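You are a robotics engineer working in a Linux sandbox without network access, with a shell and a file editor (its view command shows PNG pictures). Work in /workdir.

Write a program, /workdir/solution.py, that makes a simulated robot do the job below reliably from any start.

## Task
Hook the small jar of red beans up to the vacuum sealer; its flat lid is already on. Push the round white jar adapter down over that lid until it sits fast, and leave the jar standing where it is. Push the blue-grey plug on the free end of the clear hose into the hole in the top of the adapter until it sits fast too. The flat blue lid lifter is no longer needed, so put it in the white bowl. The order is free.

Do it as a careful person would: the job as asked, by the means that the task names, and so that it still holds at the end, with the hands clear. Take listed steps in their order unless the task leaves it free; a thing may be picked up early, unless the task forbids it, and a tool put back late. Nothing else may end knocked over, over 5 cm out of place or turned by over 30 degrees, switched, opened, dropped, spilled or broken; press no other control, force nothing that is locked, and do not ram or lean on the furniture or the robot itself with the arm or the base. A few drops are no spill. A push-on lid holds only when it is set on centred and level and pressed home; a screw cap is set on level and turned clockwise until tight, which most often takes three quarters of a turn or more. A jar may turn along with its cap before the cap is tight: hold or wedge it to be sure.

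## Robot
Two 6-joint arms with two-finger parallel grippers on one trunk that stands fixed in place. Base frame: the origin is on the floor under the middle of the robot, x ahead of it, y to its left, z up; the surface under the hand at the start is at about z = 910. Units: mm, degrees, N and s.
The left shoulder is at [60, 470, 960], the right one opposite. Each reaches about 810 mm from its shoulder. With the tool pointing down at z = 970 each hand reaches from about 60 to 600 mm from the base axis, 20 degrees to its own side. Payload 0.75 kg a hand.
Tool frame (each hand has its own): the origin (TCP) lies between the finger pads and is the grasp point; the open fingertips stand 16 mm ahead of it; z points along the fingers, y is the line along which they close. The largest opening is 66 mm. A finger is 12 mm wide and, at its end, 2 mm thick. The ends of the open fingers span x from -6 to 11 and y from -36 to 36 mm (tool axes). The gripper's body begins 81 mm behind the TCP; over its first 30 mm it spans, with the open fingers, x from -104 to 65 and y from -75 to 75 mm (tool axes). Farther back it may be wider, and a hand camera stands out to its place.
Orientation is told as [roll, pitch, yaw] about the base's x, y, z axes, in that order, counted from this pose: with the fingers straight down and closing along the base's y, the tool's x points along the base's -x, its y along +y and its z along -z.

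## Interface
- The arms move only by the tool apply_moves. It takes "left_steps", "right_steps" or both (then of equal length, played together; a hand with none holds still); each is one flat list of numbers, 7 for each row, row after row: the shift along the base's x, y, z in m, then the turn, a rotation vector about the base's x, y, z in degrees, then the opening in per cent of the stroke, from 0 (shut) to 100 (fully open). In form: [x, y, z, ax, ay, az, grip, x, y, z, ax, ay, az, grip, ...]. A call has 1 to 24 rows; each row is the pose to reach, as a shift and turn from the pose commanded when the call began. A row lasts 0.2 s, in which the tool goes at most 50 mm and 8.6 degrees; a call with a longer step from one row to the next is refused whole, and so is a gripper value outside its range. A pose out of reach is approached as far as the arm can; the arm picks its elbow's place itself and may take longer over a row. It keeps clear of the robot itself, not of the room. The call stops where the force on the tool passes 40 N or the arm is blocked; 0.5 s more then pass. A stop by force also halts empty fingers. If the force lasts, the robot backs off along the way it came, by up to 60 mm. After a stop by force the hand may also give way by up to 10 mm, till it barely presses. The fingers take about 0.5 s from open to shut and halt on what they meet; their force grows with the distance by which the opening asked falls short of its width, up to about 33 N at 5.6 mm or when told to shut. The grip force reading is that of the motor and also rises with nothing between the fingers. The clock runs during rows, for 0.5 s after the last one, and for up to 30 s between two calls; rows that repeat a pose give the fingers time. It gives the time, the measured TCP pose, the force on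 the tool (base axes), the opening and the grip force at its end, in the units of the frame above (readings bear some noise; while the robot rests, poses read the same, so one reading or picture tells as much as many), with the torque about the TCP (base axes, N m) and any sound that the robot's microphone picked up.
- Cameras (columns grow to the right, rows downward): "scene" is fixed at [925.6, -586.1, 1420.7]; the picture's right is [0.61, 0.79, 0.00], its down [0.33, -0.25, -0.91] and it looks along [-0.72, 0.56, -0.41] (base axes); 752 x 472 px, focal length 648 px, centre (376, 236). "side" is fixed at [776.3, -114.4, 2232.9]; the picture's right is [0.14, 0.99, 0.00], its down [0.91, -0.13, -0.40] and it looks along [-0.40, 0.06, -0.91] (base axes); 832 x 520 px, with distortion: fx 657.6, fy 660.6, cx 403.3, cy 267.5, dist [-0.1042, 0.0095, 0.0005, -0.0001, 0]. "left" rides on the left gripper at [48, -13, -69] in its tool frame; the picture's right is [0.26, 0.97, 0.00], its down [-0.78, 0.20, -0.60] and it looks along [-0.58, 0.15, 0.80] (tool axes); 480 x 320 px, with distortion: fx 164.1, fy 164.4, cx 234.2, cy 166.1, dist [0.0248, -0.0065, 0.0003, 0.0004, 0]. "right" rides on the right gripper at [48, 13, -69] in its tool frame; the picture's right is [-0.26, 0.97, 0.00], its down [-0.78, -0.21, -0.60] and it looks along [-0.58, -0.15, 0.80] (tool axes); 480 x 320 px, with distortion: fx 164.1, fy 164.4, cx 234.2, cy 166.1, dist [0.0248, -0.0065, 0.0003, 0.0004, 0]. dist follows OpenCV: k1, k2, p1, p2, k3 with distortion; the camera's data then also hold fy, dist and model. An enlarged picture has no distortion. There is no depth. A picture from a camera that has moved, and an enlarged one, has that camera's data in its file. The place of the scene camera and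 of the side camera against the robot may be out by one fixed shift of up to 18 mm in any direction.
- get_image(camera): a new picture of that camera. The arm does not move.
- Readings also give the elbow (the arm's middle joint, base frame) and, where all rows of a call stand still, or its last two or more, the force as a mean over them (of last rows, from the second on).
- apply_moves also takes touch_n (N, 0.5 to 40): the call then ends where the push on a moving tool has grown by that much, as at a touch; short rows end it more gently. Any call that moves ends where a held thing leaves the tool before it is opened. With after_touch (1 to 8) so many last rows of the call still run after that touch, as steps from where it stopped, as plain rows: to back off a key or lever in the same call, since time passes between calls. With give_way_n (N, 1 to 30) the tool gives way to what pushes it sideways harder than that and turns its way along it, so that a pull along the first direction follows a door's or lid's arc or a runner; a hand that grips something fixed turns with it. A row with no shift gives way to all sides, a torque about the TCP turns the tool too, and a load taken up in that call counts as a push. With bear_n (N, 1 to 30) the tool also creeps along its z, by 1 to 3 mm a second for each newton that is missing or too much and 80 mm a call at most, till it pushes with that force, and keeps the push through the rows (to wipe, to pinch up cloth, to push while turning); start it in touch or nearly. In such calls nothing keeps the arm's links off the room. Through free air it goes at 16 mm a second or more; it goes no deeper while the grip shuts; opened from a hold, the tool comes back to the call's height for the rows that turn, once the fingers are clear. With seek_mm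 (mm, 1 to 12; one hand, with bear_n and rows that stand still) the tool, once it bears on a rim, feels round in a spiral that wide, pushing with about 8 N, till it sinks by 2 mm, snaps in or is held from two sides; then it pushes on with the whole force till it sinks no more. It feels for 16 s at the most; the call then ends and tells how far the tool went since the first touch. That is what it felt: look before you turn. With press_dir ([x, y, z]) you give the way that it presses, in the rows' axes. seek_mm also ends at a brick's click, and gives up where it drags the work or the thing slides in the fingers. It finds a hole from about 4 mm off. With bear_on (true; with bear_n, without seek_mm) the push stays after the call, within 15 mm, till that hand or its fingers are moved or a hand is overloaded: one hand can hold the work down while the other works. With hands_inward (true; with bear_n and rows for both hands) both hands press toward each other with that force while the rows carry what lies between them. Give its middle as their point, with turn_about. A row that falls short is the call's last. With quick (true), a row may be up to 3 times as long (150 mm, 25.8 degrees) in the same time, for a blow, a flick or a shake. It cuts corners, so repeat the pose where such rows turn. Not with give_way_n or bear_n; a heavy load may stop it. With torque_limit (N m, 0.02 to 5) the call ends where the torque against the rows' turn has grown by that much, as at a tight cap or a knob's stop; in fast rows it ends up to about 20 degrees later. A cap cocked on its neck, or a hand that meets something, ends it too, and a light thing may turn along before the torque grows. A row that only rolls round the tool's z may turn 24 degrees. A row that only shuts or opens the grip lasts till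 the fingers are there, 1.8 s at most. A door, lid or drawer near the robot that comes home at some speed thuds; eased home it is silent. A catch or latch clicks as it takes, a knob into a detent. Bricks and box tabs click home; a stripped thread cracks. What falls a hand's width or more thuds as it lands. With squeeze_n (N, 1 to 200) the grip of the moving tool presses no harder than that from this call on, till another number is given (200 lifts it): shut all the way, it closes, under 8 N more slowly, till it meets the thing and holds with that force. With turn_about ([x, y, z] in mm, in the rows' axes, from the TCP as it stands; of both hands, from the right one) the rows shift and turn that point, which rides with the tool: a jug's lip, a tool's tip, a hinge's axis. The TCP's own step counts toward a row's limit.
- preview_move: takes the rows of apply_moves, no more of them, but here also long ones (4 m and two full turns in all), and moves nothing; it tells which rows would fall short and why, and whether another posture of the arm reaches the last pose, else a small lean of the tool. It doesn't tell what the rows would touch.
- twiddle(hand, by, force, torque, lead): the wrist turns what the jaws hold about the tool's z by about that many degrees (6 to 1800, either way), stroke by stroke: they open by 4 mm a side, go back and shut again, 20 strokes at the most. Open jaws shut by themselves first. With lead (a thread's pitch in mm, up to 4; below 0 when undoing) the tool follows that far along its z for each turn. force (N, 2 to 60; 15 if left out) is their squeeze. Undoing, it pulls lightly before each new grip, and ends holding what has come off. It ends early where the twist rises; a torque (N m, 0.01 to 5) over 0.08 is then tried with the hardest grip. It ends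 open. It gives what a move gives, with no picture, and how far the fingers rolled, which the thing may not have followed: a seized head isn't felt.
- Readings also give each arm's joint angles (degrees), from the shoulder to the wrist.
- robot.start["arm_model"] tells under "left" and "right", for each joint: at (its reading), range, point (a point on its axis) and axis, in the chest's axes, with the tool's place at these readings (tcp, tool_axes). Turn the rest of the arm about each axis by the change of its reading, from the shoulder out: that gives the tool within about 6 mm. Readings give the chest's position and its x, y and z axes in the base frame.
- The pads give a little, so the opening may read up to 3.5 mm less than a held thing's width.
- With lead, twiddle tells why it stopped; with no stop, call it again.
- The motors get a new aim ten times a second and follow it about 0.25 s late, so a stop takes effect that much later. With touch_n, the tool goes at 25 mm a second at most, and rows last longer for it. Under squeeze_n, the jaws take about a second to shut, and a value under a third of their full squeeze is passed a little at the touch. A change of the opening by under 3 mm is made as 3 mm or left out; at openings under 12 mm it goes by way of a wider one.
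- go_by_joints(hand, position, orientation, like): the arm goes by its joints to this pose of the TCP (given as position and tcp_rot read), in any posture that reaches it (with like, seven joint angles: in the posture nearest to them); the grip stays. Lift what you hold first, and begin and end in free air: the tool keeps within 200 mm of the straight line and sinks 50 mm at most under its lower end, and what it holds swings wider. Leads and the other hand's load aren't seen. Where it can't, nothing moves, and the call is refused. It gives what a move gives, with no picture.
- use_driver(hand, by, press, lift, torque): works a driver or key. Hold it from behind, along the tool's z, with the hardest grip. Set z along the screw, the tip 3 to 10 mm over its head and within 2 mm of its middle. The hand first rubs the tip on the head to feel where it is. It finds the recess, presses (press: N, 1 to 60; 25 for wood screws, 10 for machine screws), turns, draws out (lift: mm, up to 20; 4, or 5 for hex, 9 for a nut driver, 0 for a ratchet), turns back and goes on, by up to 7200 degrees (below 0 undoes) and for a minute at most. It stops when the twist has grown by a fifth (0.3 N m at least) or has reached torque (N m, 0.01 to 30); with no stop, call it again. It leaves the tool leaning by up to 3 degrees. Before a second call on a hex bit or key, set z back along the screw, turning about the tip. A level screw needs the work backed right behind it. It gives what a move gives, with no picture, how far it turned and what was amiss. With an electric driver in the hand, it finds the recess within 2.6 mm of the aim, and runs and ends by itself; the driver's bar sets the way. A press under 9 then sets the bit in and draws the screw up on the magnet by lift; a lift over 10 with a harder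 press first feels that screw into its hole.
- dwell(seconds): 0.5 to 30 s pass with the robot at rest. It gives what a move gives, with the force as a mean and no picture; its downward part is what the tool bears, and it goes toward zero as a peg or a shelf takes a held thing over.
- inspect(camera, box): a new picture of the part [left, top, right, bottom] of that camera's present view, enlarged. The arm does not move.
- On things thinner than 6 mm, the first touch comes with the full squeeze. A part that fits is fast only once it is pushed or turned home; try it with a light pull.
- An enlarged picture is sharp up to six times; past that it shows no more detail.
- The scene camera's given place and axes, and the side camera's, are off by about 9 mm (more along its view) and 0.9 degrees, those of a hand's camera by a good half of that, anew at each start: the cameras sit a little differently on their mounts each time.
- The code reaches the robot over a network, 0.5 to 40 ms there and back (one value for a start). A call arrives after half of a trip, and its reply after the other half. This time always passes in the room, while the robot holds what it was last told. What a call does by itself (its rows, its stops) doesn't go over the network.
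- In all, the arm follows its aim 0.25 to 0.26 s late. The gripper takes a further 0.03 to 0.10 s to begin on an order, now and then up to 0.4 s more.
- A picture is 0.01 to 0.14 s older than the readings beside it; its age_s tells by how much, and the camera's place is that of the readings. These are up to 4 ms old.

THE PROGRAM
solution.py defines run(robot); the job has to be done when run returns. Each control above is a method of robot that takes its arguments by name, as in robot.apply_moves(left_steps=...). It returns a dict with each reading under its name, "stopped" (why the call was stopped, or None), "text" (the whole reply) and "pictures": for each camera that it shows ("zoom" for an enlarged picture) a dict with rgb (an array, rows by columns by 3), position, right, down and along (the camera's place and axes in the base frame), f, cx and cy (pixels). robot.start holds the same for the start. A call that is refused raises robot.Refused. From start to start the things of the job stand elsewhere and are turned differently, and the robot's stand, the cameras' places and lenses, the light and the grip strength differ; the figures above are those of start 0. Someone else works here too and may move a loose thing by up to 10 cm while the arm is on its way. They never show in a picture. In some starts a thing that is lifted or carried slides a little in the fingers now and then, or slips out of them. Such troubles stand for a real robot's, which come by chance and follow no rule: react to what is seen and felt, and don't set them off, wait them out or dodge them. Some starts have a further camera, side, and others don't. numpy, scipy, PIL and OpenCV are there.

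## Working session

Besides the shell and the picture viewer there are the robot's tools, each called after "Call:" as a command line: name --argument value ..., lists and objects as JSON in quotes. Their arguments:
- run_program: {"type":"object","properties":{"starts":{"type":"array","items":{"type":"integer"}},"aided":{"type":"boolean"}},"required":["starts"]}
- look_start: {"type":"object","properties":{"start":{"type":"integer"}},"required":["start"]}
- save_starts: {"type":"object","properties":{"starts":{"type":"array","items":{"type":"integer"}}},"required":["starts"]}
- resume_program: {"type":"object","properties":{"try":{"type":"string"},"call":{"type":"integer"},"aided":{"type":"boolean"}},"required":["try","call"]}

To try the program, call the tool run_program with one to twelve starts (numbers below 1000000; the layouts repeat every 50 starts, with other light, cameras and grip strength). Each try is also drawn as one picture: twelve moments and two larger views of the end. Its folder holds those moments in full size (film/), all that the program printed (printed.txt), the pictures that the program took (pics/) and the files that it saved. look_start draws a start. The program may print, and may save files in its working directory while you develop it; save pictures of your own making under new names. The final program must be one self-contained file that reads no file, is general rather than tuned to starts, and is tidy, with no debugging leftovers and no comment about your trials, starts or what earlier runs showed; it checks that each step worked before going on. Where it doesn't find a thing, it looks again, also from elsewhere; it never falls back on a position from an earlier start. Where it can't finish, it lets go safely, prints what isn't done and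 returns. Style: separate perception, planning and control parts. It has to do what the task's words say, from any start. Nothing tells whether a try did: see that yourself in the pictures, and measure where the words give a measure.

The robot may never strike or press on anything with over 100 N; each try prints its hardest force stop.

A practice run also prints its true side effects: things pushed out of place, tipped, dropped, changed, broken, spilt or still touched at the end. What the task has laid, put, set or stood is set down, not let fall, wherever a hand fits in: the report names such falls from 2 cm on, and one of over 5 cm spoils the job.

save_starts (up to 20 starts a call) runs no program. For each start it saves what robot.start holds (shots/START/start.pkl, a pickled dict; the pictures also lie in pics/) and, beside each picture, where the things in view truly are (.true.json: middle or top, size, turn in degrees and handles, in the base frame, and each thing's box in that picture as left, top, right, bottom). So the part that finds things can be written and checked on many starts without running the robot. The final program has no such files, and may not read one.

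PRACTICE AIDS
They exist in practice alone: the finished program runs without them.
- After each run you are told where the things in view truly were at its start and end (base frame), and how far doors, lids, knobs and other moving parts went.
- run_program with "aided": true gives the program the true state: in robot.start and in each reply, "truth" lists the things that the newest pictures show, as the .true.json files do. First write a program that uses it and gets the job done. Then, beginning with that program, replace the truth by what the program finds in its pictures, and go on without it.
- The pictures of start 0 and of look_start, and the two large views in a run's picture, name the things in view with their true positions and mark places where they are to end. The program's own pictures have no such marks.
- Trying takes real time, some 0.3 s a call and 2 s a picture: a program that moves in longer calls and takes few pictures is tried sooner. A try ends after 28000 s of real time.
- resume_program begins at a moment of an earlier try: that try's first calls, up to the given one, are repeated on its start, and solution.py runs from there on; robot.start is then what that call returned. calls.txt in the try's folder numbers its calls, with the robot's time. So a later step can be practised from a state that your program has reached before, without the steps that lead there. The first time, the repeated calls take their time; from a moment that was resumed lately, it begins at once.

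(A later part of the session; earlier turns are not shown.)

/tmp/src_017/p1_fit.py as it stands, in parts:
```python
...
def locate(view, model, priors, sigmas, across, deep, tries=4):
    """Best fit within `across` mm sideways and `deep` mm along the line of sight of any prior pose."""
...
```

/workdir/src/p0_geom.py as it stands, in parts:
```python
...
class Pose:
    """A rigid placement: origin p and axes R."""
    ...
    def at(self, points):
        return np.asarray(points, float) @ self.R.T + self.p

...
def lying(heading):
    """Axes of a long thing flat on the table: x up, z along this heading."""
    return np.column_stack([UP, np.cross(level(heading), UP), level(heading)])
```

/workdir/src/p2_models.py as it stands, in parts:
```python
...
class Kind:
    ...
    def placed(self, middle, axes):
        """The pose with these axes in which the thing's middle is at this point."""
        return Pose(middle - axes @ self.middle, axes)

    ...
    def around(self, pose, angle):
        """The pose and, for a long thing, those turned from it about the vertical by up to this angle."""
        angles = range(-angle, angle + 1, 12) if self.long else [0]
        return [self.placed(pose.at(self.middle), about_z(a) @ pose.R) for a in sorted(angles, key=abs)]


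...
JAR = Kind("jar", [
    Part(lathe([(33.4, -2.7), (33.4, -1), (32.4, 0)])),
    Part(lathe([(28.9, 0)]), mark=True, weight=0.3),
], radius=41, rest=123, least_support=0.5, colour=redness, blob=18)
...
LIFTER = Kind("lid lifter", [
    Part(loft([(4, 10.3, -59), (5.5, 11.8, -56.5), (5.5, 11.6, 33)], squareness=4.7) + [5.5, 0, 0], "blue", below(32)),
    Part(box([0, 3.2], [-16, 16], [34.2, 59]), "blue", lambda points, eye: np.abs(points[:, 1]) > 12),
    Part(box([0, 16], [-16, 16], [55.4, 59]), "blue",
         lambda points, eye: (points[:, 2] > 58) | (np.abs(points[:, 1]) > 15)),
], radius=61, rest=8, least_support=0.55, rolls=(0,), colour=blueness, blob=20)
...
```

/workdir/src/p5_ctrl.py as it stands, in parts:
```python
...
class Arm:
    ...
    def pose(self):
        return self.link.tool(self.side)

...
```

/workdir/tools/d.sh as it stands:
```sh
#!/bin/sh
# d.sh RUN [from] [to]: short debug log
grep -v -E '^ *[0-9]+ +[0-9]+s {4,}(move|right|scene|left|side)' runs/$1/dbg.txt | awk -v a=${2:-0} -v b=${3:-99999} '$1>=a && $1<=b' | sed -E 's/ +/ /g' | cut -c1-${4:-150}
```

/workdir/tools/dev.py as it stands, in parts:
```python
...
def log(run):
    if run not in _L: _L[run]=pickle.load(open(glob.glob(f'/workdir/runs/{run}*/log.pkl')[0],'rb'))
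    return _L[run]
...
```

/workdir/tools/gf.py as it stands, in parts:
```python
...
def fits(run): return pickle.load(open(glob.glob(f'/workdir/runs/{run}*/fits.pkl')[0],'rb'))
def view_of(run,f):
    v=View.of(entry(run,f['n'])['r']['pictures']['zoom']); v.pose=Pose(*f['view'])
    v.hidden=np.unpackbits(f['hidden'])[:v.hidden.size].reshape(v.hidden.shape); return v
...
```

```bash
cd /workdir && tools/d.sh 019_start26 0 400 190
```

```text
 6 12s glimpse bowl [ 311. -341.3 944. ] err [ 4. 14.7 0. ] tilt 0.3 
 8 12s glimpse adapter [ 488.6 -121.2 936. ] err [ 4.6 12.8 0. ] tilt 0.6 
 10 12s glimpse jar [ 409.1 8.3 1033. ] err [9.1 4.3 0. ] tilt 0.7 
 12 12s glimpse lid lifter [305.1 24.3 918. ] err [-2.9 28.3 -1. ] head -89 pitch -0 roll -0 
 15 12s glimpse plug [448.8 246.4 916. ] err [6.8 7.4 0. ] head -81 pitch 1 roll 1 
 17 26s mount right [-0.7 0.8 4.5] [-0.2 0.9 0.1] 0.9213898251459562
 18 26s slant right [ 1.8 -5.6 0. ]
 18 26s check right bowl [ 310.8 -359.4 942.1] err [ 3.8 -3.4 -1.9] tilt 0.0 sup 0.82 seen 0.76
 20 30s slant right [ 1.7 -4.9 0. ]
 20 30s check right adapter [ 487.3 -139.1 931.4] err [ 3.3 -5.1 -4.6] tilt 0.8 sup 0.82 seen 1.00
 23 41s mount left [ 0.9 -1.7 6.9] [ 0.4 0.5 -0.3] 0.8465607738629186
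 24 41s slant left [-2.5 1.1 0. ]
 24 41s check left jar [ 417. 1.2 1002.9] err [ 17. -2.8 -30.1] tilt 0.0 sup 0.64 seen 1.00
 26 44s check left lid lifter [311.2 8.1 901.7] err [ 3.2 12.1 -17.3] head -94 pitch -2 roll -3 sup 0.93 seen 1.00
 28 47s check left plug [435.2 252.8 910.5] err [-6.8 13.8 -5.5] head -85 pitch -6 roll 9 sup 0.97 seen 1.00
 29 53s take lid lifter right final True cost 3.1 [ 66. 42. 64. -11. 60. -16.]
 34 62s standoff 110 lid lifter [335.1 10. 882.1] err [ 27.1 14. -36.9] head -91 pitch 5 roll -12 sup 0.80 seen 1.00
 37 64s standoff 110 lid lifter [327.3 10. 888.9] err [ 19.3 14. -30.1] head -88 pitch -3 roll -16 sup 0.76 seen 1.00
 39 66s standoff 40 lid lifter [325.3 8.1 898. ] err [ 17.3 12.1 -21. ] head -87 pitch -3 roll -11 sup 0.73 seen 1.00
 43 69s standoff 10 lid lifter [324.2 5. 901.1] err [ 16.2 9. -17.9] head -87 pitch -3 roll -11 sup 0.76 seen 0.78
 47 72s standoff 10 lid lifter [324.9 4.3 901.1] err [ 16.9 8.3 -17.9] head -87 pitch -3 roll -10 sup 0.74 seen 0.78
 51 75s standoff 10 lid lifter [325.6 1.4 901.1] err [ 17.6 5.4 -17.9] head -87 pitch -2 roll -10 sup 0.74 seen 0.71
 52 76s >> stopped in row 3 (right hand): the force on the tool passed its limit at 46 N (the readings are from after the stop); the commanded pose is now the measured one
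 52 76s TROUBLE the right arm was stopped in row 3 (right hand): the force on the tool passed its limit at 46 N (the readings are from after the stop); the commanded pose is now the measured
 57 86s glimpse bowl [ 311. -341.3 944. ] err [ 4. 14.7 0. ] tilt 0.3 
 59 86s glimpse adapter [ 488.6 -121.2 936. ] err [ 4.6 12.8 0. ] tilt 0.6 
 61 86s glimpse jar [ 408.9 8.9 1033. ] err [8.9 4.9 0. ] tilt 0.6 
 63 86s glimpse lid lifter [305.3 24.5 918. ] err [-2.7 28.5 -1. ] head -89 pitch -0 roll -0 
 66 86s glimpse plug [447.8 250.3 916. ] err [ 5.8 11.3 0. ] head -81 pitch 1 roll 1 
 69 101s slant right [ 1.8 -5.5 0. ]
 69 101s check right bowl [ 310. -360. 943.6] err [ 3. -4. -0.4] tilt 0.0 sup 0.79 seen 0.97
 71 104s slant right [ 1.7 -4.9 0. ]
 71 104s check right adapter [ 487.4 -139.4 931.5] err [ 3.4 -5.4 -4.5] tilt 0.6 sup 0.87 seen 1.00
 74 115s slant left [-2.4 0.9 0. ]
 74 115s check left jar [ 417.8 1.4 1004.8] err [ 17.8 -2.6 -28.2] tilt 0.3 sup 0.66 seen 1.00
 76 117s check left lid lifter [312. 7. 902.] err [ 4. 11. -17.] head -94 pitch -2 roll -2 sup 0.94 seen 1.00
 78 121s check left plug [436. 252.3 910.3] err [-6. 13.3 -5.7] head -86 pitch -5 roll 9 sup 0.99 seen 1.00
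 79 126s take lid lifter right final True cost 3.1 [ 66. 41. 65. -11. 60. -16.]
 85 136s NOT WHERE PLANNED
 89 143s glimpse bowl [ 311. -341.3 944. ] err [ 4. 14.7 0. ] tilt 0.3 
 91 143s glimpse adapter [ 488.6 -121.2 936. ] err [ 4.6 12.8 0. ] tilt 0.6 
 93 143s glimpse jar [ 408.8 9.2 1033. ] err [8.8 5.2 0. ] tilt 0.6 
 95 143s glimpse lid lifter [305.1 24.8 918. ] err [-2.9 28.8 -1. ] head -89 pitch -0 roll -0 
 98 143s glimpse plug [448.7 247.1 916. ] err [6.7 8.1 0. ] head -81 pitch 1 roll 1 
101 159s slant right [ 1.8 -5.5 0. ]
101 159s check right bowl [ 310.2 -359.9 943.2] err [ 3.2 -3.9 -0.8] tilt 0.1 sup 0.81 seen 0.88
103 162s slant right [ 1.7 -4.9 0. ]
103 162s check right adapter [ 487.6 -139.3 931.4] err [ 3.6 -5.3 -4.6] tilt 0.6 sup 0.86 seen 1.00
106 173s slant left [-2.5 0.6 0. ]
106 173s check left jar [ 407.9 7.9 1014.9] err [ 7.9 3.9 -18.1] tilt 3.5 sup 0.67 seen 1.00
108 175s check left lid lifter [311.6 6.2 902.4] err [ 3.6 10.2 -16.6] head -94 pitch -2 roll -2 sup 0.92 seen 1.00
110 179s check left plug [436.7 251.3 910.6] err [-5.3 12.3 -5.4] head -85 pitch -5 roll 10 sup 0.99 seen 1.00
111 184s take lid lifter right final True cost 4.9 [ 64. 32. 81. -7. 43. -20.]
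114 191s standoff 110 lid lifter [318.8 -13.5 910.4] err [10.8 -9.5 -8.6] head -88 pitch -1 roll -0 sup 0.90 seen 1.00
116 192s standoff 110 lid lifter [317. -11.7 909.5] err [ 9. -7.7 -9.5] head -88 pitch -1 roll 1 sup 0.89 seen 1.00
120 196s standoff 40 lid lifter [316.3 -13.1 910. ] err [ 8.3 -9.1 -9. ] head -88 pitch -1 roll 0 sup 0.84 seen 1.00
122 197s standoff 10 lid lifter [316.4 -13.7 910.4] err [ 8.4 -9.7 -8.6] head -88 pitch -1 roll 0 sup 0.76 seen 1.00
124 199s miss [1.7 0.7 1.6]
125 201s width 24.1
127 207s carried lid lifter [ 5. -8. 102. 22. 85. -86.]
129 208s bowl bowl [ 308.7 -358.8 942.8] err [ 1.7 -2.8 -1.2] tilt 1.3 sup 0.79 seen 0.50
132 210s bowl bowl [ 307.3 -358.5 943.5] err [ 0.3 -2.5 -0.5] tilt 1.7 sup 0.80 seen 0.49
133 210s hold [-7.1 -0. 27.9] [ 0. 110.2 -0. ] (array([-8.4, 1.8, 27.9]), array([-12.3, 108.3, -10.5]), np.float64(0.83), np.float64(0.79))
136 214s lowered ja[400 4 971] t0 ad[ 484 -134 936] t0 pl[442 239 916] t90 li[ 306 -357 957] t6 bo[ 308 -357 944] t0
139 217s released ja[400 4 971] t0 ad[ 484 -134 936] t0 pl[442 239 916] t90 li[ 306 -357 956] t4 bo[ 308 -357 944] t0
143 228s slant right [ 1.7 -5.5 0. ]
143 228s check right bowl [ 310.3 -358.9 944.6] err [ 2.3 -1.9 0.6] tilt 0.2 sup 0.78 seen 1.00
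144 228s blue share [-0.1, -0.05, 0.54, 0.67, 0.71]
144 228s take adapter right final False cost 0.0 [ 42. 39. 60. -15. 66. 47.]
148 235s standoff 110 adapter [ 487.6 -138.7 933.3] err [ 3.6 -4.7 -2.7] tilt 1.6 sup 0.89 seen 1.00
152 238s standoff 40 adapter [ 487.8 -140. 933.7] err [ 3.8 -6. -2.3] tilt 1.4 sup 0.86 seen 1.00
154 240s standoff 10 adapter [ 487.8 -140.9 933.3] err [ 3.8 -6.9 -2.7] tilt 1.4 sup 0.79 seen 1.00
156 242s miss [-1.3 0.1 -2.9]
157 244s width 41.0
160 247s hold [20.4 -0. 49.6] [ -0.1 -159.9 0. ] (array([19.6, 0.2, 49.3]), array([ -0.1, -160.6, -0.2]), np.float64(0.86), np.float64(0.84))
164 251s lowered ja[400 4 971] t0 ad[328 -94 936] t0 pl[442 239 916] t90 li[ 306 -357 956] t4 bo[ 308 -357 944] t0
167 255s released ja[400 4 971] t0 ad[328 -94 936] t0 pl[442 239 916] t90 li[ 306 -357 956] t4 bo[ 308 -357 944] t0
169 260s slant right [ 1.7 -4.9 0. ]
169 260s check right adapter [ 333.2 -101.6 931.2] err [ 5.2 -7.6 -4.8] tilt 0.5 sup 0.91 seen 1.00
170 265s take adapter left final True cost 0.1 [-75. 46. 63. 60. 43. -82.]
176 276s standoff 110 adapter [332.5 -96.1 938.1] err [ 4.5 -2.1 2.1] tilt 5.1 sup 0.75 seen 1.00
179 279s standoff 40 adapter [332.6 -95.9 936.8] err [ 4.6 -1.9 0.8] tilt 4.9 sup 0.73 seen 0.81
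181 280s standoff 10 adapter [331.8 -96.2 937.1] err [ 3.8 -2.2 1.1] tilt 5.7 sup 0.80 seen 0.72
183 282s miss [ 0.1 1. -0.5]
184 284s width 40.3
187 289s carried adapter [-66. 33. 50. 46. 63. -60.]
191 296s GAP [ 9.2 0.9 52.9] ax [-0.7 0.5] true [ 9.3 0.8 53.7] tilt 1 F [4.3, -8.5, -1.9] op 40.3
194 298s GAP [-1.9 -0.8 62.6] ax [0.3 0.1] true [-2.1 -1. 63.7] tilt 0 F [-4.4, 14.2, -8.7] op 40.3
199 303s GAP [ 1. 2.2 22.1] ax [ 0.5 -0.4] true [ 0.8 2.2 22.7] tilt 1 F [5.0, -11.8, -3.1] op 40.3
202 305s GAP [-0. 0.2 26.9] ax [0.2 0.1] true [-0.1 -0. 27.7] tilt 0 F [-2.5, 11.8, -6.6] op 40.3
205 307s GAP [0.5 0.6 6.5] ax [-0.2 0.1] true [0.1 1. 6.7] tilt 0 F [2.9, -9.3, 4.4] op 40.3
215 316s GAP [ 1.2 0.2 -14.6] ax [-0.1 0. ] true [ 0. -0. -15.3] tilt 0 F [3.0, -11.6, 10.6] op 40.3
218 320s adapter released ja[401 4 971] t0 ad[ 401 4 1042] t0 pl[442 239 916] t90 li[ 306 -357 956] t4 bo[ 308 -357 944] t0
223 326s press look adapter [ 406.1 11.9 1033.7] err [ 5.1 7.9 -8.3] tilt 4.7 sup 0.80 seen 0.65
227 330s press look adapter [ 404.5 9.4 1034.1] err [ 3.5 5.4 -7.9] tilt 4.8 sup 0.77 seen 0.74
230 334s bear 4 [ 402.4 10.1 1075.1] [12.3, -16.8, 11.2] snaps 0 None ja[401 4 971] t0 ad[ 401 4 1042] t0 pl[442 239 916] t90 li[ 306 -357 956] t4 bo[ 308 -357 944] t0
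231 336s ease [ 1.8 -2.5 0. ] [-7.9, 12.1, -8.5]
232 338s bear 8 [ 402.8 9.4 1075. ] [9.4, -11.5, 14.9] snaps 0 None ja[401 4 971] t0 ad[ 401 4 1042] t0 pl[442 239 916] t90 li[ 306 -357 956] t4 bo[ 308 -357 944] t0
233 341s bear 12 [ 402.4 9.7 1074.7] [8.5, -10.0, 19.5] snaps 0 None ja[401 4 971] t0 ad[ 401 4 1042] t0 pl[442 239 916] t90 li[ 306 -357 956] t4 bo[ 308 -357 944] t0
234 343s bear 16 [ 402.2 9.8 1074.6] [8.0, -8.5, 24.4] snaps 0 None ja[401 4 971] t0 ad[ 401 4 1042] t0 pl[442 239 916] t90 li[ 306 -357 956] t4 bo[ 308 -357 944] t0
235 346s >> heard: snap
235 346s bear 20 [ 402.4 9.4 1074.6] [8.9, -9.3, 29.7] snaps 1 None ja[401 3 971] t0 ad[ 401 3 1042] t0 pl[442 239 916] t90 li[ 306 -357 956] t4 bo[ 308 -357 944] t0
238 349s adapter pressed ja[401 4 971] t0 ad[ 401 4 1044] t0 pl[442 239 916] t90 li[ 306 -357 956] t4 bo[ 308 -357 944] t0
240 356s take plug left final True cost 0.9 [-35. 35. 72. 8. 79. 49.]
245 364s standoff 110 plug [443.8 250.1 916.9] err [ 1.8 11.1 0.9] head -85 pitch -8 roll 3 sup 0.99 seen 1.00
248 367s standoff 40 plug [445.6 247.1 917.8] err [3.6 8.1 1.8] head -86 pitch -5 roll 2 sup 0.80 seen 1.00
251 370s standoff 10 plug [446.5 245.5 917.6] err [4.5 6.5 1.6] head -86 pitch -5 roll -1 sup 0.76 seen 1.00
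253 372s miss [-1.7 0. 0.4]
254 373s width 16.2
257 383s carried plug [-33. 40. 59. -83. 74. 94.]
260 388s GAP [16. 9.4 39.5] ax [ 4.7 -2.8] true [16.4 8.9 40.9] tilt 5 F [-0.1, 1.1, 4.6] op 16.2
264 392s GAP [ 1.9 -0.2 33.5] ax [-0.1 0.2] true [ 2. -0.1 34.8] tilt 0 F [5.4, -2.7, -7.1] op 16.2
269 396s GAP [ 0.1 -0.5 14.4] ax [-0.6 -0. ] true [ 0.2 -1. 14.8] tilt 1 F [-15.1, 12.4, -1.9] op 16.2
274 401s GAP [ 0.1 -0.6 3.8] ax [-0.1 -0.1] true [ 0. -1. 4.8] tilt 0 F [-3.6, 1.0, -6.3] op 16.2
280 406s GAP [ 0. -0.3 -0.1] ax [0.1 0.5] true [-0. -0.2 0.8] tilt 0 F [3.4, -1.3, 6.6] op 16.2
281 409s bear 4 [ 392.8 7.6 1077. ] [3.5, 1.1, 9.0] snaps 1 None ja[401 4 971] t0 ad[ 401 4 1044] t0 pl[ 401 4 1084] t1 li[ 306 -357 956] t4 bo[ 308 -357 944] t0
282 412s bear 8 [ 392.6 7.6 1076.6] [1.3, 0.9, 12.9] snaps 1 None ja[401 4 971] t0 ad[ 401 4 1044] t0 pl[ 401 4 1083] t1 li[ 306 -357 956] t4 bo[ 308 -357 944] t0
283 414s bear 12 [ 392.2 8. 1075.5] [5.0, -0.5, 16.6] snaps 1 None ja[401 4 971] t0 ad[ 401 4 1044] t0 pl[ 401 4 1082] t2 li[ 306 -357 956] t4 bo[ 308 -357 944] t0
284 417s bear 16 [ 392.1 7.9 1075.2] [2.2, 1.8, 21.0] snaps 1 None ja[401 4 971] t0 ad[ 402 3 1045] t0 pl[ 401 4 1082] t3 li[ 306 -357 956] t4 bo[ 308 -357 944] t0
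285 419s bear 20 [ 391.8 7.7 1074.7] [-0.2, 3.2, 25.1] snaps 1 None ja[401 4 971] t0 ad[ 402 3 1045] t0 pl[ 401 4 1081] t4 li[ 306 -357 956] t4 bo[ 308 -357 944] t0
286 420s ease [0.1 2. 0. ] [1.8, -0.8, 22.7]
287 423s >> heard: snap
287 423s bear 23 [ 391.5 8.2 1071. ] [0.5, 0.3, 30.2] snaps 2 None ja[401 4 971] t0 ad[ 401 4 1044] t0 pl[ 401 5 1077] t4 li[ 306 -357 956] t4 bo[ 308 -357 944] t0
288 426s bear 2 [ 392. 7.9 1070.6] [-2.6, 1.7, 8.4] snaps 2 None ja[401 4 971] t0 ad[ 401 4 1044] t0 pl[ 401 4 1077] t2 li[ 306 -357 956] t4 bo[ 308 -357 944] t0
291 429s plug released ja[399 3 971] t0 ad[ 399 3 1044] t0 pl[ 400 3 1077] t2 li[ 306 -357 956] t4 bo[ 308 -357 944] t0
296 444s END cpu 67
```

```bash
cd /workdir && sed -E 's/ +/ /g' runs/019_start5/dbg.txt | awk '$1>=120' | cut -c1-190
```

```text
122 164s press look adapter [ 376.4 208.9 1041.9] err [ 1.4 -1.1 -0.1] tilt 1.3 sup 0.74 seen 1.00
125 166s press look adapter [ 375. 209.5 1041.5] err [ 0. -0.5 -0.5] tilt 1.6 sup 0.74 seen 0.87
129 172s bear 4 [ 376. 208.7 1080.6] [8.1, -6.8, 7.5] snaps 0 None ja[375 210 971] t0 ad[ 374 210 1042] t0 pl[442 339 916] t90 li[ 481 -144 956] t1 bo[ 482 -143 944] t0
130 173s ease [ 1.2 -1. 0. ] [-1.6, 1.9, -1.8]
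131 175s bear 8 [ 375.8 209. 1080.6] [7.9, -5.9, 19.9] snaps 0 None ja[375 210 971] t0 ad[ 374 210 1042] t0 pl[442 339 916] t90 li[ 481 -144 956] t1 bo[ 482 -143 944] t0
132 178s bear 12 [ 375.8 209.2 1080.6] [7.1, -5.5, 20.4] snaps 0 None ja[375 210 971] t0 ad[ 374 210 1042] t0 pl[442 339 916] t90 li[ 481 -144 956] t1 bo[ 482 -143 944] t0
133 180s >> heard: snap
133 180s bear 16 [ 375.7 209.3 1080.7] [6.6, -4.5, 25.8] snaps 1 None ja[375 210 971] t0 ad[ 375 210 1042] t0 pl[442 339 916] t90 li[ 481 -144 956] t1 bo[ 482 -143 944] t0
135 182s adapter pressed ja[375 210 971] t0 ad[ 375 210 1044] t0 pl[442 339 916] t90 li[ 481 -144 956] t1 bo[ 482 -143 944] t0
137 191s take plug left final True cost 1.3 [ -19. 26. 86. 0. 69. -120.]
142 202s standoff 110 plug [447.7 335.5 915. ] err [ 5.7 -3.5 -1. ] head -80 pitch 2 roll 1 sup 0.93 seen 1.00
144 204s standoff 40 plug [443.8 335.8 915. ] err [ 1.8 -3.2 -1. ] head -80 pitch 2 roll 2 sup 0.76 seen 1.00
148 208s standoff 10 plug [441.5 336.1 914.8] err [-0.5 -2.9 -1.2] head -80 pitch 1 roll 2 sup 0.69 seen 1.00
150 210s miss [0.1 0. 0.3]
151 211s width 16.2
154 221s carried plug [ -8. 16. 100. -91. 89. -67.]
157 229s right [ 2.3 1.3 33.3] ax [ 6.5 -13.4] sd [2.6 4.3 1. ] over [0. 0. 0.] jar wit 0.86/1.00 plug 0.69/1.00
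158 229s scene None jar wit 0.83/1.00 plug 0.35/1.00
160 234s right [-5.1 -1.7 33.8] ax [ 16.8 -10.6] sd [4.1 3.6 0.6] over [0. 0. 0.] jar wit 0.83/1.00 plug 0.83/1.00
160 234s GAP [ 3.2 4.8 32.9] ax [ 8.2 -15.7] true [ 3.2 3.3 33.8] tilt 25 F [0.0, 0.5, 2.2] op 15.9
161 236s move 35 [ 0.4 -0.9 35.8] 0.3
162 236s right [ 3.5 1.5 36. ] ax [ 2.6 -0.3] sd [2.7 2.5 0.4] over [-7.5 -7. 1.8] jar wit 0.84/1.00 plug 0.86/1.00
162 236s GAP [ 2.6 0.8 36.1] ax [ 2.1 -0.2] true [ 1.3 -1.9 38.8] tilt 12 F [2.4, 0.2, 5.2] op 15.9
163 238s move 14 [-1. -0.3 14.6] 0.5
164 239s move 14 [-1.5 -0.2 13.6] 0.5
165 240s move 14 [-0.2 -0.3 14.7] 0.5
166 240s right [ 0.9 -0.2 15.3] ax [-0.6 0.3] sd [2.1 2. 0.5] over [-7.5 -7. 1.8] jar wit 0.81/1.00 plug 0.67/0.82
166 240s GAP [ 0.5 -0.6 15.3] ax [-0.3 0.7] true [-0.9 -3.2 16.8] tilt 13 F [-13.0, 1.3, 1.7] op 15.9
167 241s move 5 [-0.9 0.5 4. ] 1.0
168 242s move 5 [-0.8 0. 3.3] 0.2
169 243s move 5 [0.3 0. 5.1] 0.2
170 243s right [1.4 1. 5.2] ax [-0.3 -0.4] sd [2. 1.8 0.5] over [-7.5 -7. 1.8] jar wit 0.82/0.87 plug 0.65/0.82
170 243s GAP [0.6 0.3 5.4] ax [-0. 0.1] true [-1. -2. 6.8] tilt 13 F [2.4, -0.2, -8.7] op 15.9
171 244s move 3 [-1.2 0.6 3.5] 0.2
172 246s move 1.5 [-1.4 -0.4 2.2] 0.2
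173 246s move 0 [-0.3 -0.4 -0.8] 0.1
174 247s move -1.5 [-0.3 -0.2 -1.1] 0.0
175 247s right [ 0.7 0.9 -1.1] ax [ 0.1 -0.6] sd [2.1 2. 0.6] over [-7.5 -7. 1.8] jar wit 0.85/0.78 plug 0.69/0.71
175 247s GAP [-0.2 0.1 -0.8] ax [ 0.3 -0.2] true [-3.1 -2.9 0.8] tilt 13 F [-12.4, 0.0, 3.0] op 15.9
176 250s bear 4 [ 371.4 220.7 1085. ] [-7.3, 0.1, 9.4] snaps 1 None ja[376 210 971] t0 ad[ 376 210 1044] t0 pl[ 373 207 1083] t13 li[ 481 -144 956] t1 bo[ 482 -143 944] t0
177 253s bear 8 [ 371.3 220.8 1084.5] [-6.3, -0.1, 11.4] snaps 1 None ja[376 210 971] t0 ad[ 376 210 1044] t0 pl[ 373 207 1082] t13 li[ 481 -144 956] t1 bo[ 482 -143 944] t0
178 255s bear 12 [ 371.5 221. 1083.2] [-8.9, 1.1, 15.7] snaps 1 None ja[376 210 971] t0 ad[ 376 210 1044] t0 pl[ 373 207 1082] t13 li[ 481 -144 956] t1 bo[ 482 -143 944] t0
179 256s ease [-1.7 0.2 0. ] [1.1, -2.4, 15.9]
180 259s bear 16 [ 371.3 221.4 1081.7] [0.2, 0.1, 20.4] snaps 1 None ja[376 210 971] t0 ad[ 376 210 1044] t0 pl[ 372 208 1080] t14 li[ 481 -144 956] t1 bo[ 482 -143 944] t0
181 261s bear 20 [ 370.4 221.8 1081.2] [-1.3, -1.3, 26.5] snaps 1 None ja[376 210 971] t0 ad[ 376 210 1044] t0 pl[ 372 208 1080] t15 li[ 481 -144 956] t1 bo[ 482 -143 944] t0
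182 264s bear 23 [ 370.7 222.3 1079.1] [-1.9, -0.8, 31.0] snaps 1 None ja[376 210 971] t0 ad[ 376 210 1044] t0 pl[ 372 208 1078] t15 li[ 481 -144 956] t1 bo[ 482 -143 944] t0
183 266s bear 26 [ 370.7 222.7 1078.8] [-6.5, 0.4, 34.5] snaps 1 None ja[376 210 971] t0 ad[ 376 210 1044] t0 pl[ 372 209 1078] t14 li[ 481 -144 956] t1 bo[ 482 -143 944] t0
184 267s ease [-1.5 -0.9 0. ] [-0.8, 1.6, 34.8]
185 269s >> heard: snap
185 269s >> stopped in row 7 (left hand): the force on the tool passed its limit at 40 N (the readings are from after the stop); the commanded pose is now the measured one
185 269s bear 30 [ 370.4 222.7 1078.8] [-1.1, -0.3, -0.4] snaps 2 stopped in row 7 (left hand): the force on the tool passed its limit at 40 N (the readings are from after the stop); the com
186 272s bear 2 [ 370.1 222.9 1078.6] [-2.6, 0.5, 7.6] snaps 2 None ja[376 210 971] t0 ad[ 376 210 1044] t0 pl[ 372 209 1078] t15 li[ 481 -144 956] t1 bo[ 482 -143 944] t0
189 275s plug released ja[376 210 971] t0 ad[ 376 210 1044] t0 pl[ 375 209 1078] t6 li[ 481 -144 956] t1 bo[ 482 -143 944] t0
198 296s END cpu 38
```

```bash
cd /workdir && cat tools/gf.py && python tools/gf.py 019_start26 4 24 26 34 37 39 43 85 114
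```

```text
# gf.py RUN cols calls... : fits drawn on their pictures
exec(open('/workdir/tools/dev.py').read())
K={k.name:k for k in (JAR,ADAPTER,BOWL,LIFTER,PLUG,CAPPED_JAR)}
def fits(run): return pickle.load(open(glob.glob(f'/workdir/runs/{run}*/fits.pkl')[0],'rb'))
def view_of(run,f):
    v=View.of(entry(run,f['n'])['r']['pictures']['zoom']); v.pose=Pose(*f['view'])
    v.hidden=np.unpackbits(f['hidden'])[:v.hidden.size].reshape(v.hidden.shape); return v
def model_of(f): return K[f['kind']].model if f['kind'] in K else fingers(f['opening'])
def tile(run,n,W):
    F=[f for f in fits(run) if f['n']==n]
    if not F:
        p=list(entry(run,n)['r']['pictures'].values())[0]; v=View.of(p); return draw(v,[],W/v.size[0],'%s %d'%(run,n))
    v=view_of(run,F[-1]); sc=W/v.size[0]; im=draw(v,[],sc,'%s %d %s '%(run[-3:],n,F[0]['cam'])+' '.join('%s %.2f/%.2f'%(f['kind'][:4],f['support'],f['seen']) for f in F),gain=1.15)
    for f,col in zip(F[::-1],((0,0,255),(255,80,0),(255,0,255),(0,255,255))):
        w=view_of(run,f); o=Outline(w,model_of(f),Pose(*f['pose']),spacing=7/sc)
        for p,s in zip(o.pixels,w.shows(o.pixels)):
            q=(p+.5)*sc-.5
            if abs(q).max()<5000: cv2.circle(im,(int(q[0]*16),int(q[1]*16)),13,col if s else (0,200,0),-1,cv2.LINE_AA,4)
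    return im
if __name__=='__main__':
    run=sys.argv[1]; cols=int(sys.argv[2]); W=min(1760//cols,750); ims=[]
    for a in sys.argv[3:]:
        if ':' in a: run,a=a.split(':')
        if '-' in a:
            lo,hi=map(int,a.split('-')); ns=[e['n'] for e in log(run) if lo<=e['n']<=hi and e['r'].get('pictures')]
        else: ns=[int(a)]
        ims+=[tile(run,n,W) for n in ns]
    sheet(ims,cols)Traceback (most recent call last):
  File "/workdir/tools/gf.py", line 27, in <module>
    ims+=[tile(run,n,W) for n in ns]
          ~~~~^^^^^^^^^
  File "/workdir/tools/gf.py", line 12, in tile
    p=list(entry(run,n)['r']['pictures'].values())[0]; v=View.of(p); return draw(v,[],W/v.size[0],'%s %d'%(run,n))
      ~~~~~~~~~~~~~~~~~~~~~~~~~~~~~~~~~~~~~~~~~~~~^^^
IndexError: list index out of range
```

```bash
cd /workdir && python tools/gf.py 019_start26 3 24 26 34 37 39 43 83-85 106 114
```

```text
(no output)
```

View /workdir/view/m.png

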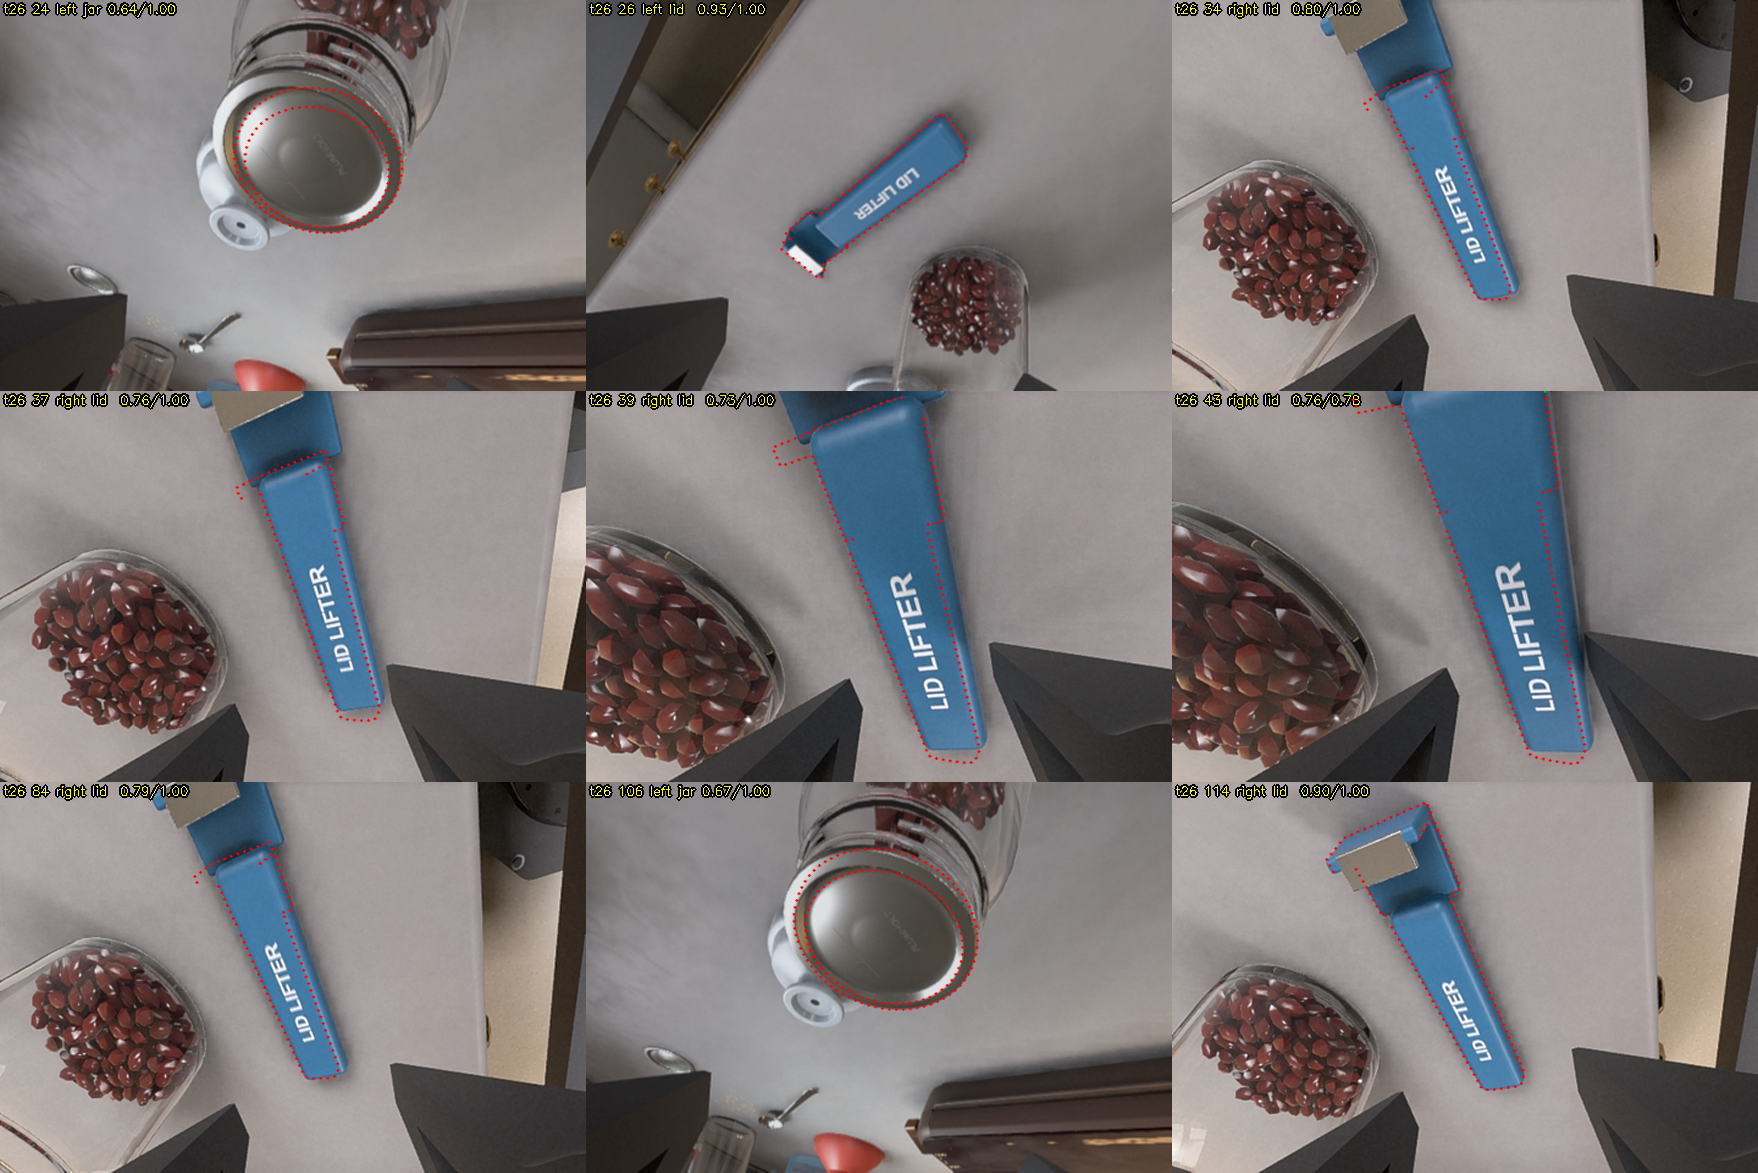

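```bash
cd /workdir && python tools/gf.py 019_start5 3 148 157 158 160 162 166 170 175 && python - <<'E'
import pickle
L=pickle.load(open('/workdir/runs/019_start26/log.pkl','rb'))
for e in L:
    if e['n'] in (34,114,24): print(e['n'],e['kw'])
E
```

```text
24 {'camera': 'left', 'box': [134, 13, 348, 156]}
34 {'camera': 'right', 'box': [87, 0, 349, 175]}
114 {'camera': 'right', 'box': [103, 17, 338, 173]}
```

View /workdir/view/m.png

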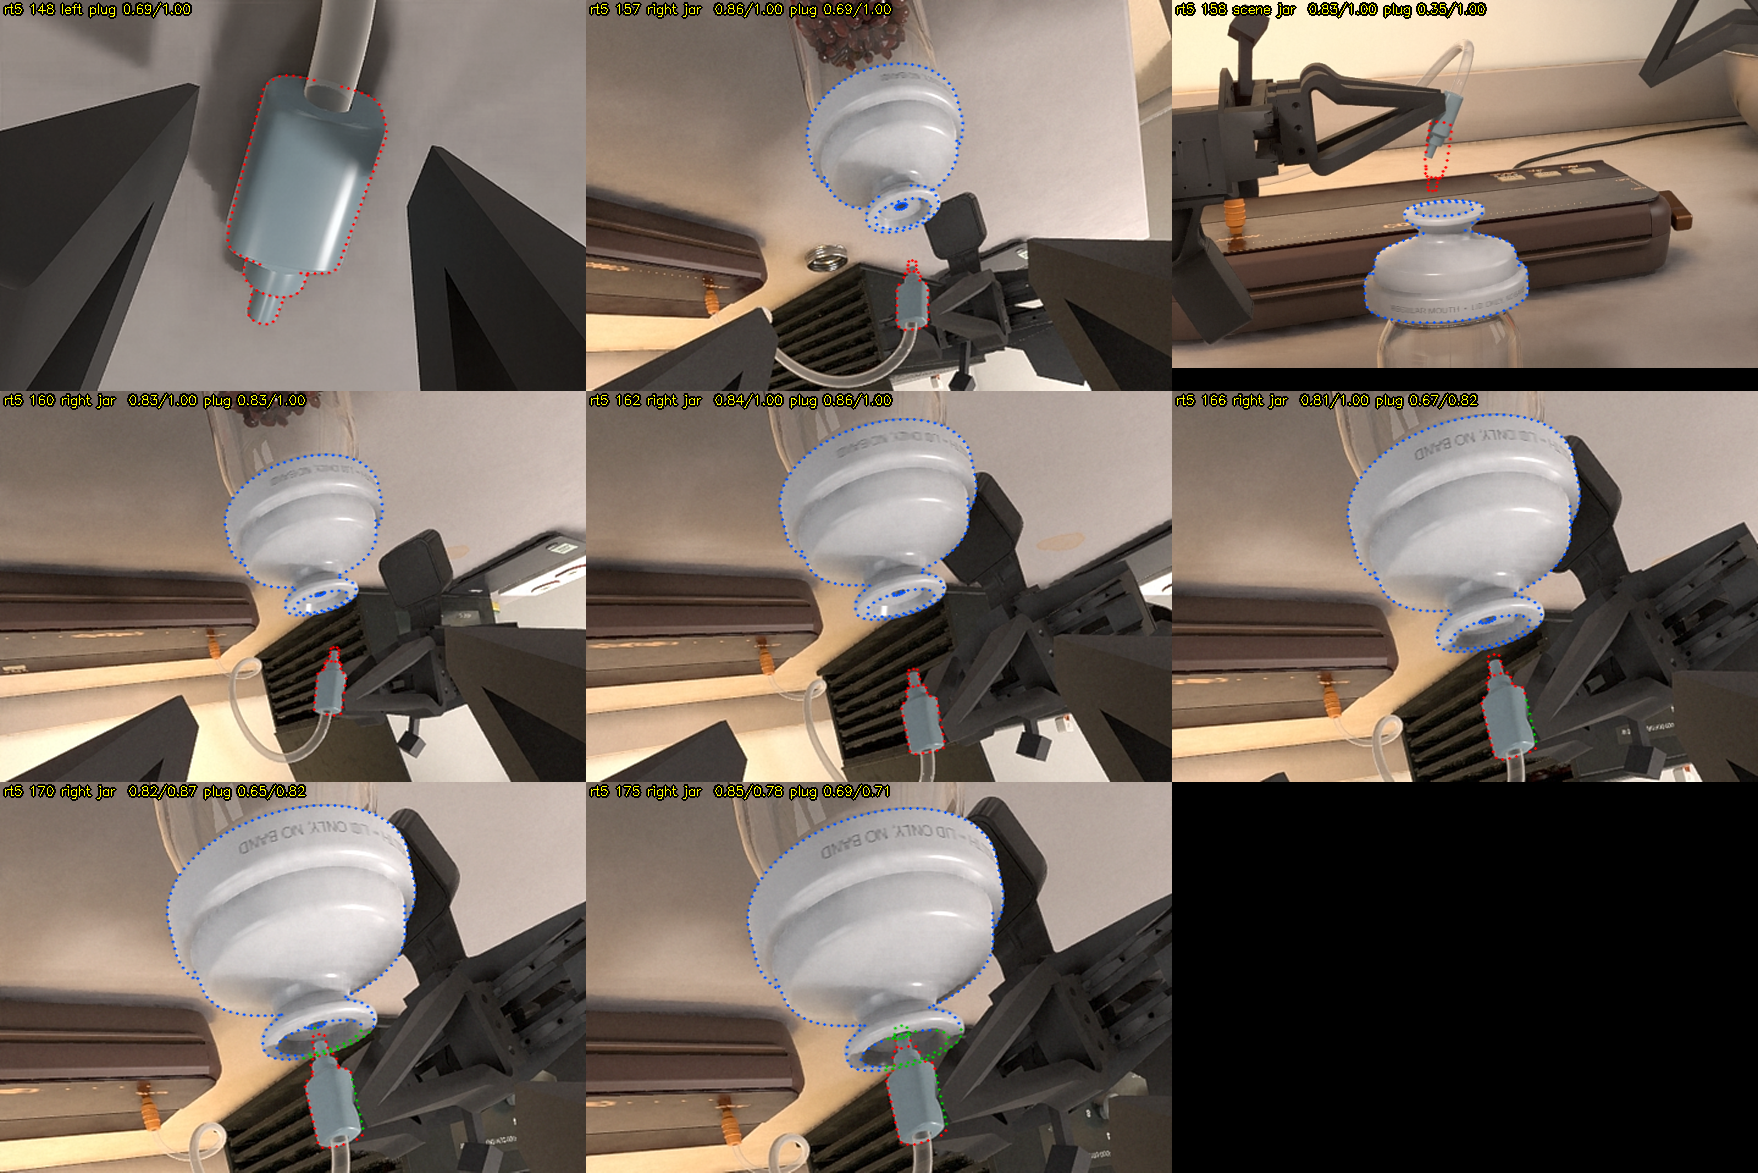

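```bash
cd /workdir && cat tools/dev.py && grep -h -A0 -E 'GAP' runs/01[789]*/dbg.txt | head -0; for r in runs/018* runs/019*; do echo -n "$r: "; awk '/carried plug/{f=1} f&&/GAP/{print; exit}' $r/dbg.txt | sed -E 's/ +/ /g' | cut -c1-120; echo; done | grep GAP; grep -h "standoff 10 " runs/01[789]*/dbg.txt | sed -E 's/ +/ /g' | sed -E 's/.*standoff 10 ([a-z ]+) \[.*err \[([^]]*)\].*/\1 \2/' | awk '{printf "%s %s; ", $1, $NF}'
```

```text
import glob,pickle,sys,os,json,time
for f in sorted(glob.glob('/workdir/src/p*.py')): exec(compile(open(f).read(),f,'exec'))
def dbg(*a): pass
keep_fit=dbg_pose=dbg_look=dbg
np.set_printoptions(precision=2,suppress=True,linewidth=200)
_L={}
def log(run):
    if run not in _L: _L[run]=pickle.load(open(glob.glob(f'/workdir/runs/{run}*/log.pkl')[0],'rb'))
    return _L[run]
def entry(run,n): return [e for e in log(run) if e['n']==n][0]
def draw(view,items,sc=1.0,text='',crop=None,gain=1):
    im=cv2.resize(view.rgb[...,::-1],None,fx=sc,fy=sc,interpolation=cv2.INTER_CUBIC if sc>=1 else cv2.INTER_AREA)
    if gain!=1: im=(255*(im/255.)**(1/gain)).astype('u1')
    for model,pose,*col in items:
        o=Outline(view,model,pose,spacing=6/sc)
        for p,s in zip(o.pixels,view.shows(o.pixels)):
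            q=(p+.5)*sc-.5
            if abs(q).max()<5000: cv2.circle(im,(int(q[0]*16),int(q[1]*16)),12,(col[0] if col else (0,0,255)) if s else (0,200,0),-1,cv2.LINE_AA,4)
    if crop is not None: im=im[int(crop[1]*sc):int(crop[3]*sc),int(crop[0]*sc):int(crop[2]*sc)].copy()
    cv2.putText(im,text,(3,13),0,0.42,(0,0,0),3); cv2.putText(im,text,(3,13),0,0.42,(0,255,255),1)
    return im
def sheet(ims,cols,name='m'):
    h=max(i.shape[0] for i in ims);w=max(i.shape[1] for i in ims)
    M=np.zeros(((len(ims)+cols-1)//cols*h,cols*w,3),np.uint8)
    for k,i in enumerate(ims): M[k//cols*h:k//cols*h+i.shape[0],k%cols*w:k%cols*w+i.shape[1]]=i
    cv2.imwrite(f'/workdir/view/{name}.png',M)
def tool_of_st(st,h): return Pose(st[h+'_position'],Rotation.from_euler('xyz',st[h+'_tcp_rot'],degrees=True).as_matrix()@np.diag([-1.,1,-1]))
def start_of(i): return pickle.load(open(f'/workdir/shots/{i}/start.pkl','rb'))
def undist(p):
    p=dict(p)
    if 'dist' in p:
        K=np.array([[p['f'],0,p['cx']],[0,p['fy'],p['cy']],[0,0,1]]); K2=K.copy(); K2[1,1]=p['f']
        p['rgb']=cv2.undistort(p['rgb'],K,p['dist'],None,K2)
    return View.of(p)
def truth_of(i):
    T={}
    for f in glob.glob(f'/workdir/shots/{i}/pics/*.true.json'):
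        for t in json.load(open(f))['things']:
            if 'centre' in t: T[t['name']]=t
    return T
def sub(path, old, new, count=1):
    s=open(path).read(); assert old in s, (path, old[:70]); open(path,'w').write(s.replace(old,new,count))
runs/018_start12: 306 424s GAP [ 7.7 -0.9 44. ] ax [2.7 0.9] true [ 7.1 -1.3 44.8] tilt 3 F [-0.1, -0.3, 2.4] op 16.1
runs/018_start2: 299 412s GAP [15.3 16.3 39.3] ax [ 2.9 -5.6] true [16. 16.9 39.9] tilt 6 F [-1.3, 0.6, 2.5] op 16.2
runs/018_start31: 271 337s GAP [16.6 12.4 38.3] ax [0.2 0.7] true [16.9 12.7 39.8] tilt 1 F [-0.2, 0.0, 2.9] op 16.2
runs/019_start26: 260 388s GAP [16. 9.4 39.5] ax [ 4.7 -2.8] true [16.4 8.9 40.9] tilt 5 F [-0.1, 1.1, 4.6] op 16.2
runs/019_start36: 197 270s GAP [19.4 17.4 43.2] ax [6.4 1.7] true [17.8 18.4 43.9] tilt 7 F [-0.6, 1.2, 3.6] op 16.9
runs/019_start43: 167 239s GAP [-16.2 -19.4 27.1] ax [ 2.8 -0.7] true [-16.9 -19.8 27.8] tilt 2 F [0.2, -0.9, 3.2] op 16.6
runs/019_start5: 160 234s GAP [ 3.2 4.8 32.9] ax [ 8.2 -15.7] true [ 3.2 3.3 33.8] tilt 25 F [0.0, 0.5, 2.2] op 15.9
adapter -3.8; plug 2.; plug -3.8; plug -4.; plug -3.9; adapter 2.5; lid -3.7; plug -2.4; lid -3.4; adapter -1.7; adapter 0.7; plug 1.; adapter -6.; lid -3.; plug -0.; adapter 1.4; lid -3.7; plug -1.2; lid -0.9; lid -0.2; adapter 4.2; lid -17.9; lid -17.9; lid -17.9; lid -8.6; adapter -2.7; adapter 1.1; plug 1.6; lid 0.; adapter 7.6; plug -8.2; plug 1.5; lid -0.5; adapter 6.; plug 11.8; plug 5.8; lid -0.; lid -1.4; lid -0.3; adapter 0.2; plug -1.2; 
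```

```bash
cd /workdir && cat > /tmp/b1.py <<'E'
exec(open('/workdir/tools/gf.py').read().split("if __name__")[0])
run='019_start26'
for n,kind,prior in ((34,LIFTER,LIFTER.placed(np.array([311.2,8.1,901.7]),lying(-94))),(24,JAR,Pose([409.1,8.3,1034]))):
    f=[f for f in fits(run) if f['n']==n][0]; v=view_of(run,f)
    for tries in (4,8,16,40):
        t=time.time()
        fit=locate(v,kind.model,kind.around(prior,12),[30]*3+[8 if kind.long else 4]*2+[15 if kind.long else .01],30,30,tries=tries)
        print(n,tries,fit.pose.at(kind.middle),'%.2f %.2f'%(fit.support,fit.seen),'%.1fs'%(time.time()-t))
    good=LIFTER.placed(np.array([318.8,-13.5,910.4]),lying(-88)) if kind is LIFTER else Pose([402,10,1020])
    fit=locate(v,kind.model,[good],[30]*3+[8 if kind.long else 4]*2+[15 if kind.long else .01],6,10,tries=6)
    print('  near',fit.pose.at(kind.middle),'%.2f %.2f'%(fit.support,fit.seen))
E
python /tmp/b1.py
```

```text
34 4 [334.97   9.95 882.27] 0.81 1.00 0.3s
34 8 [334.97   9.95 882.27] 0.81 1.00 0.4s
34 16 [317.97 -15.14 912.91] 0.87 0.86 0.7s
34 40 [317.96 -15.12 912.95] 0.87 0.86 1.4s
  near [317.95 -15.14 912.96] 0.87 0.86
24 4 [ 422.81    2.48 1004.54] 0.64 1.00 0.7s
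24 8 [ 406.23   12.84 1021.24] 0.79 1.00 0.7s
24 16 [ 406.23   12.84 1021.24] 0.79 1.00 0.9s
24 40 [ 406.16   12.65 1021.51] 0.84 1.00 1.9s
  near [ 406.22   12.85 1021.25] 0.78 1.00
```

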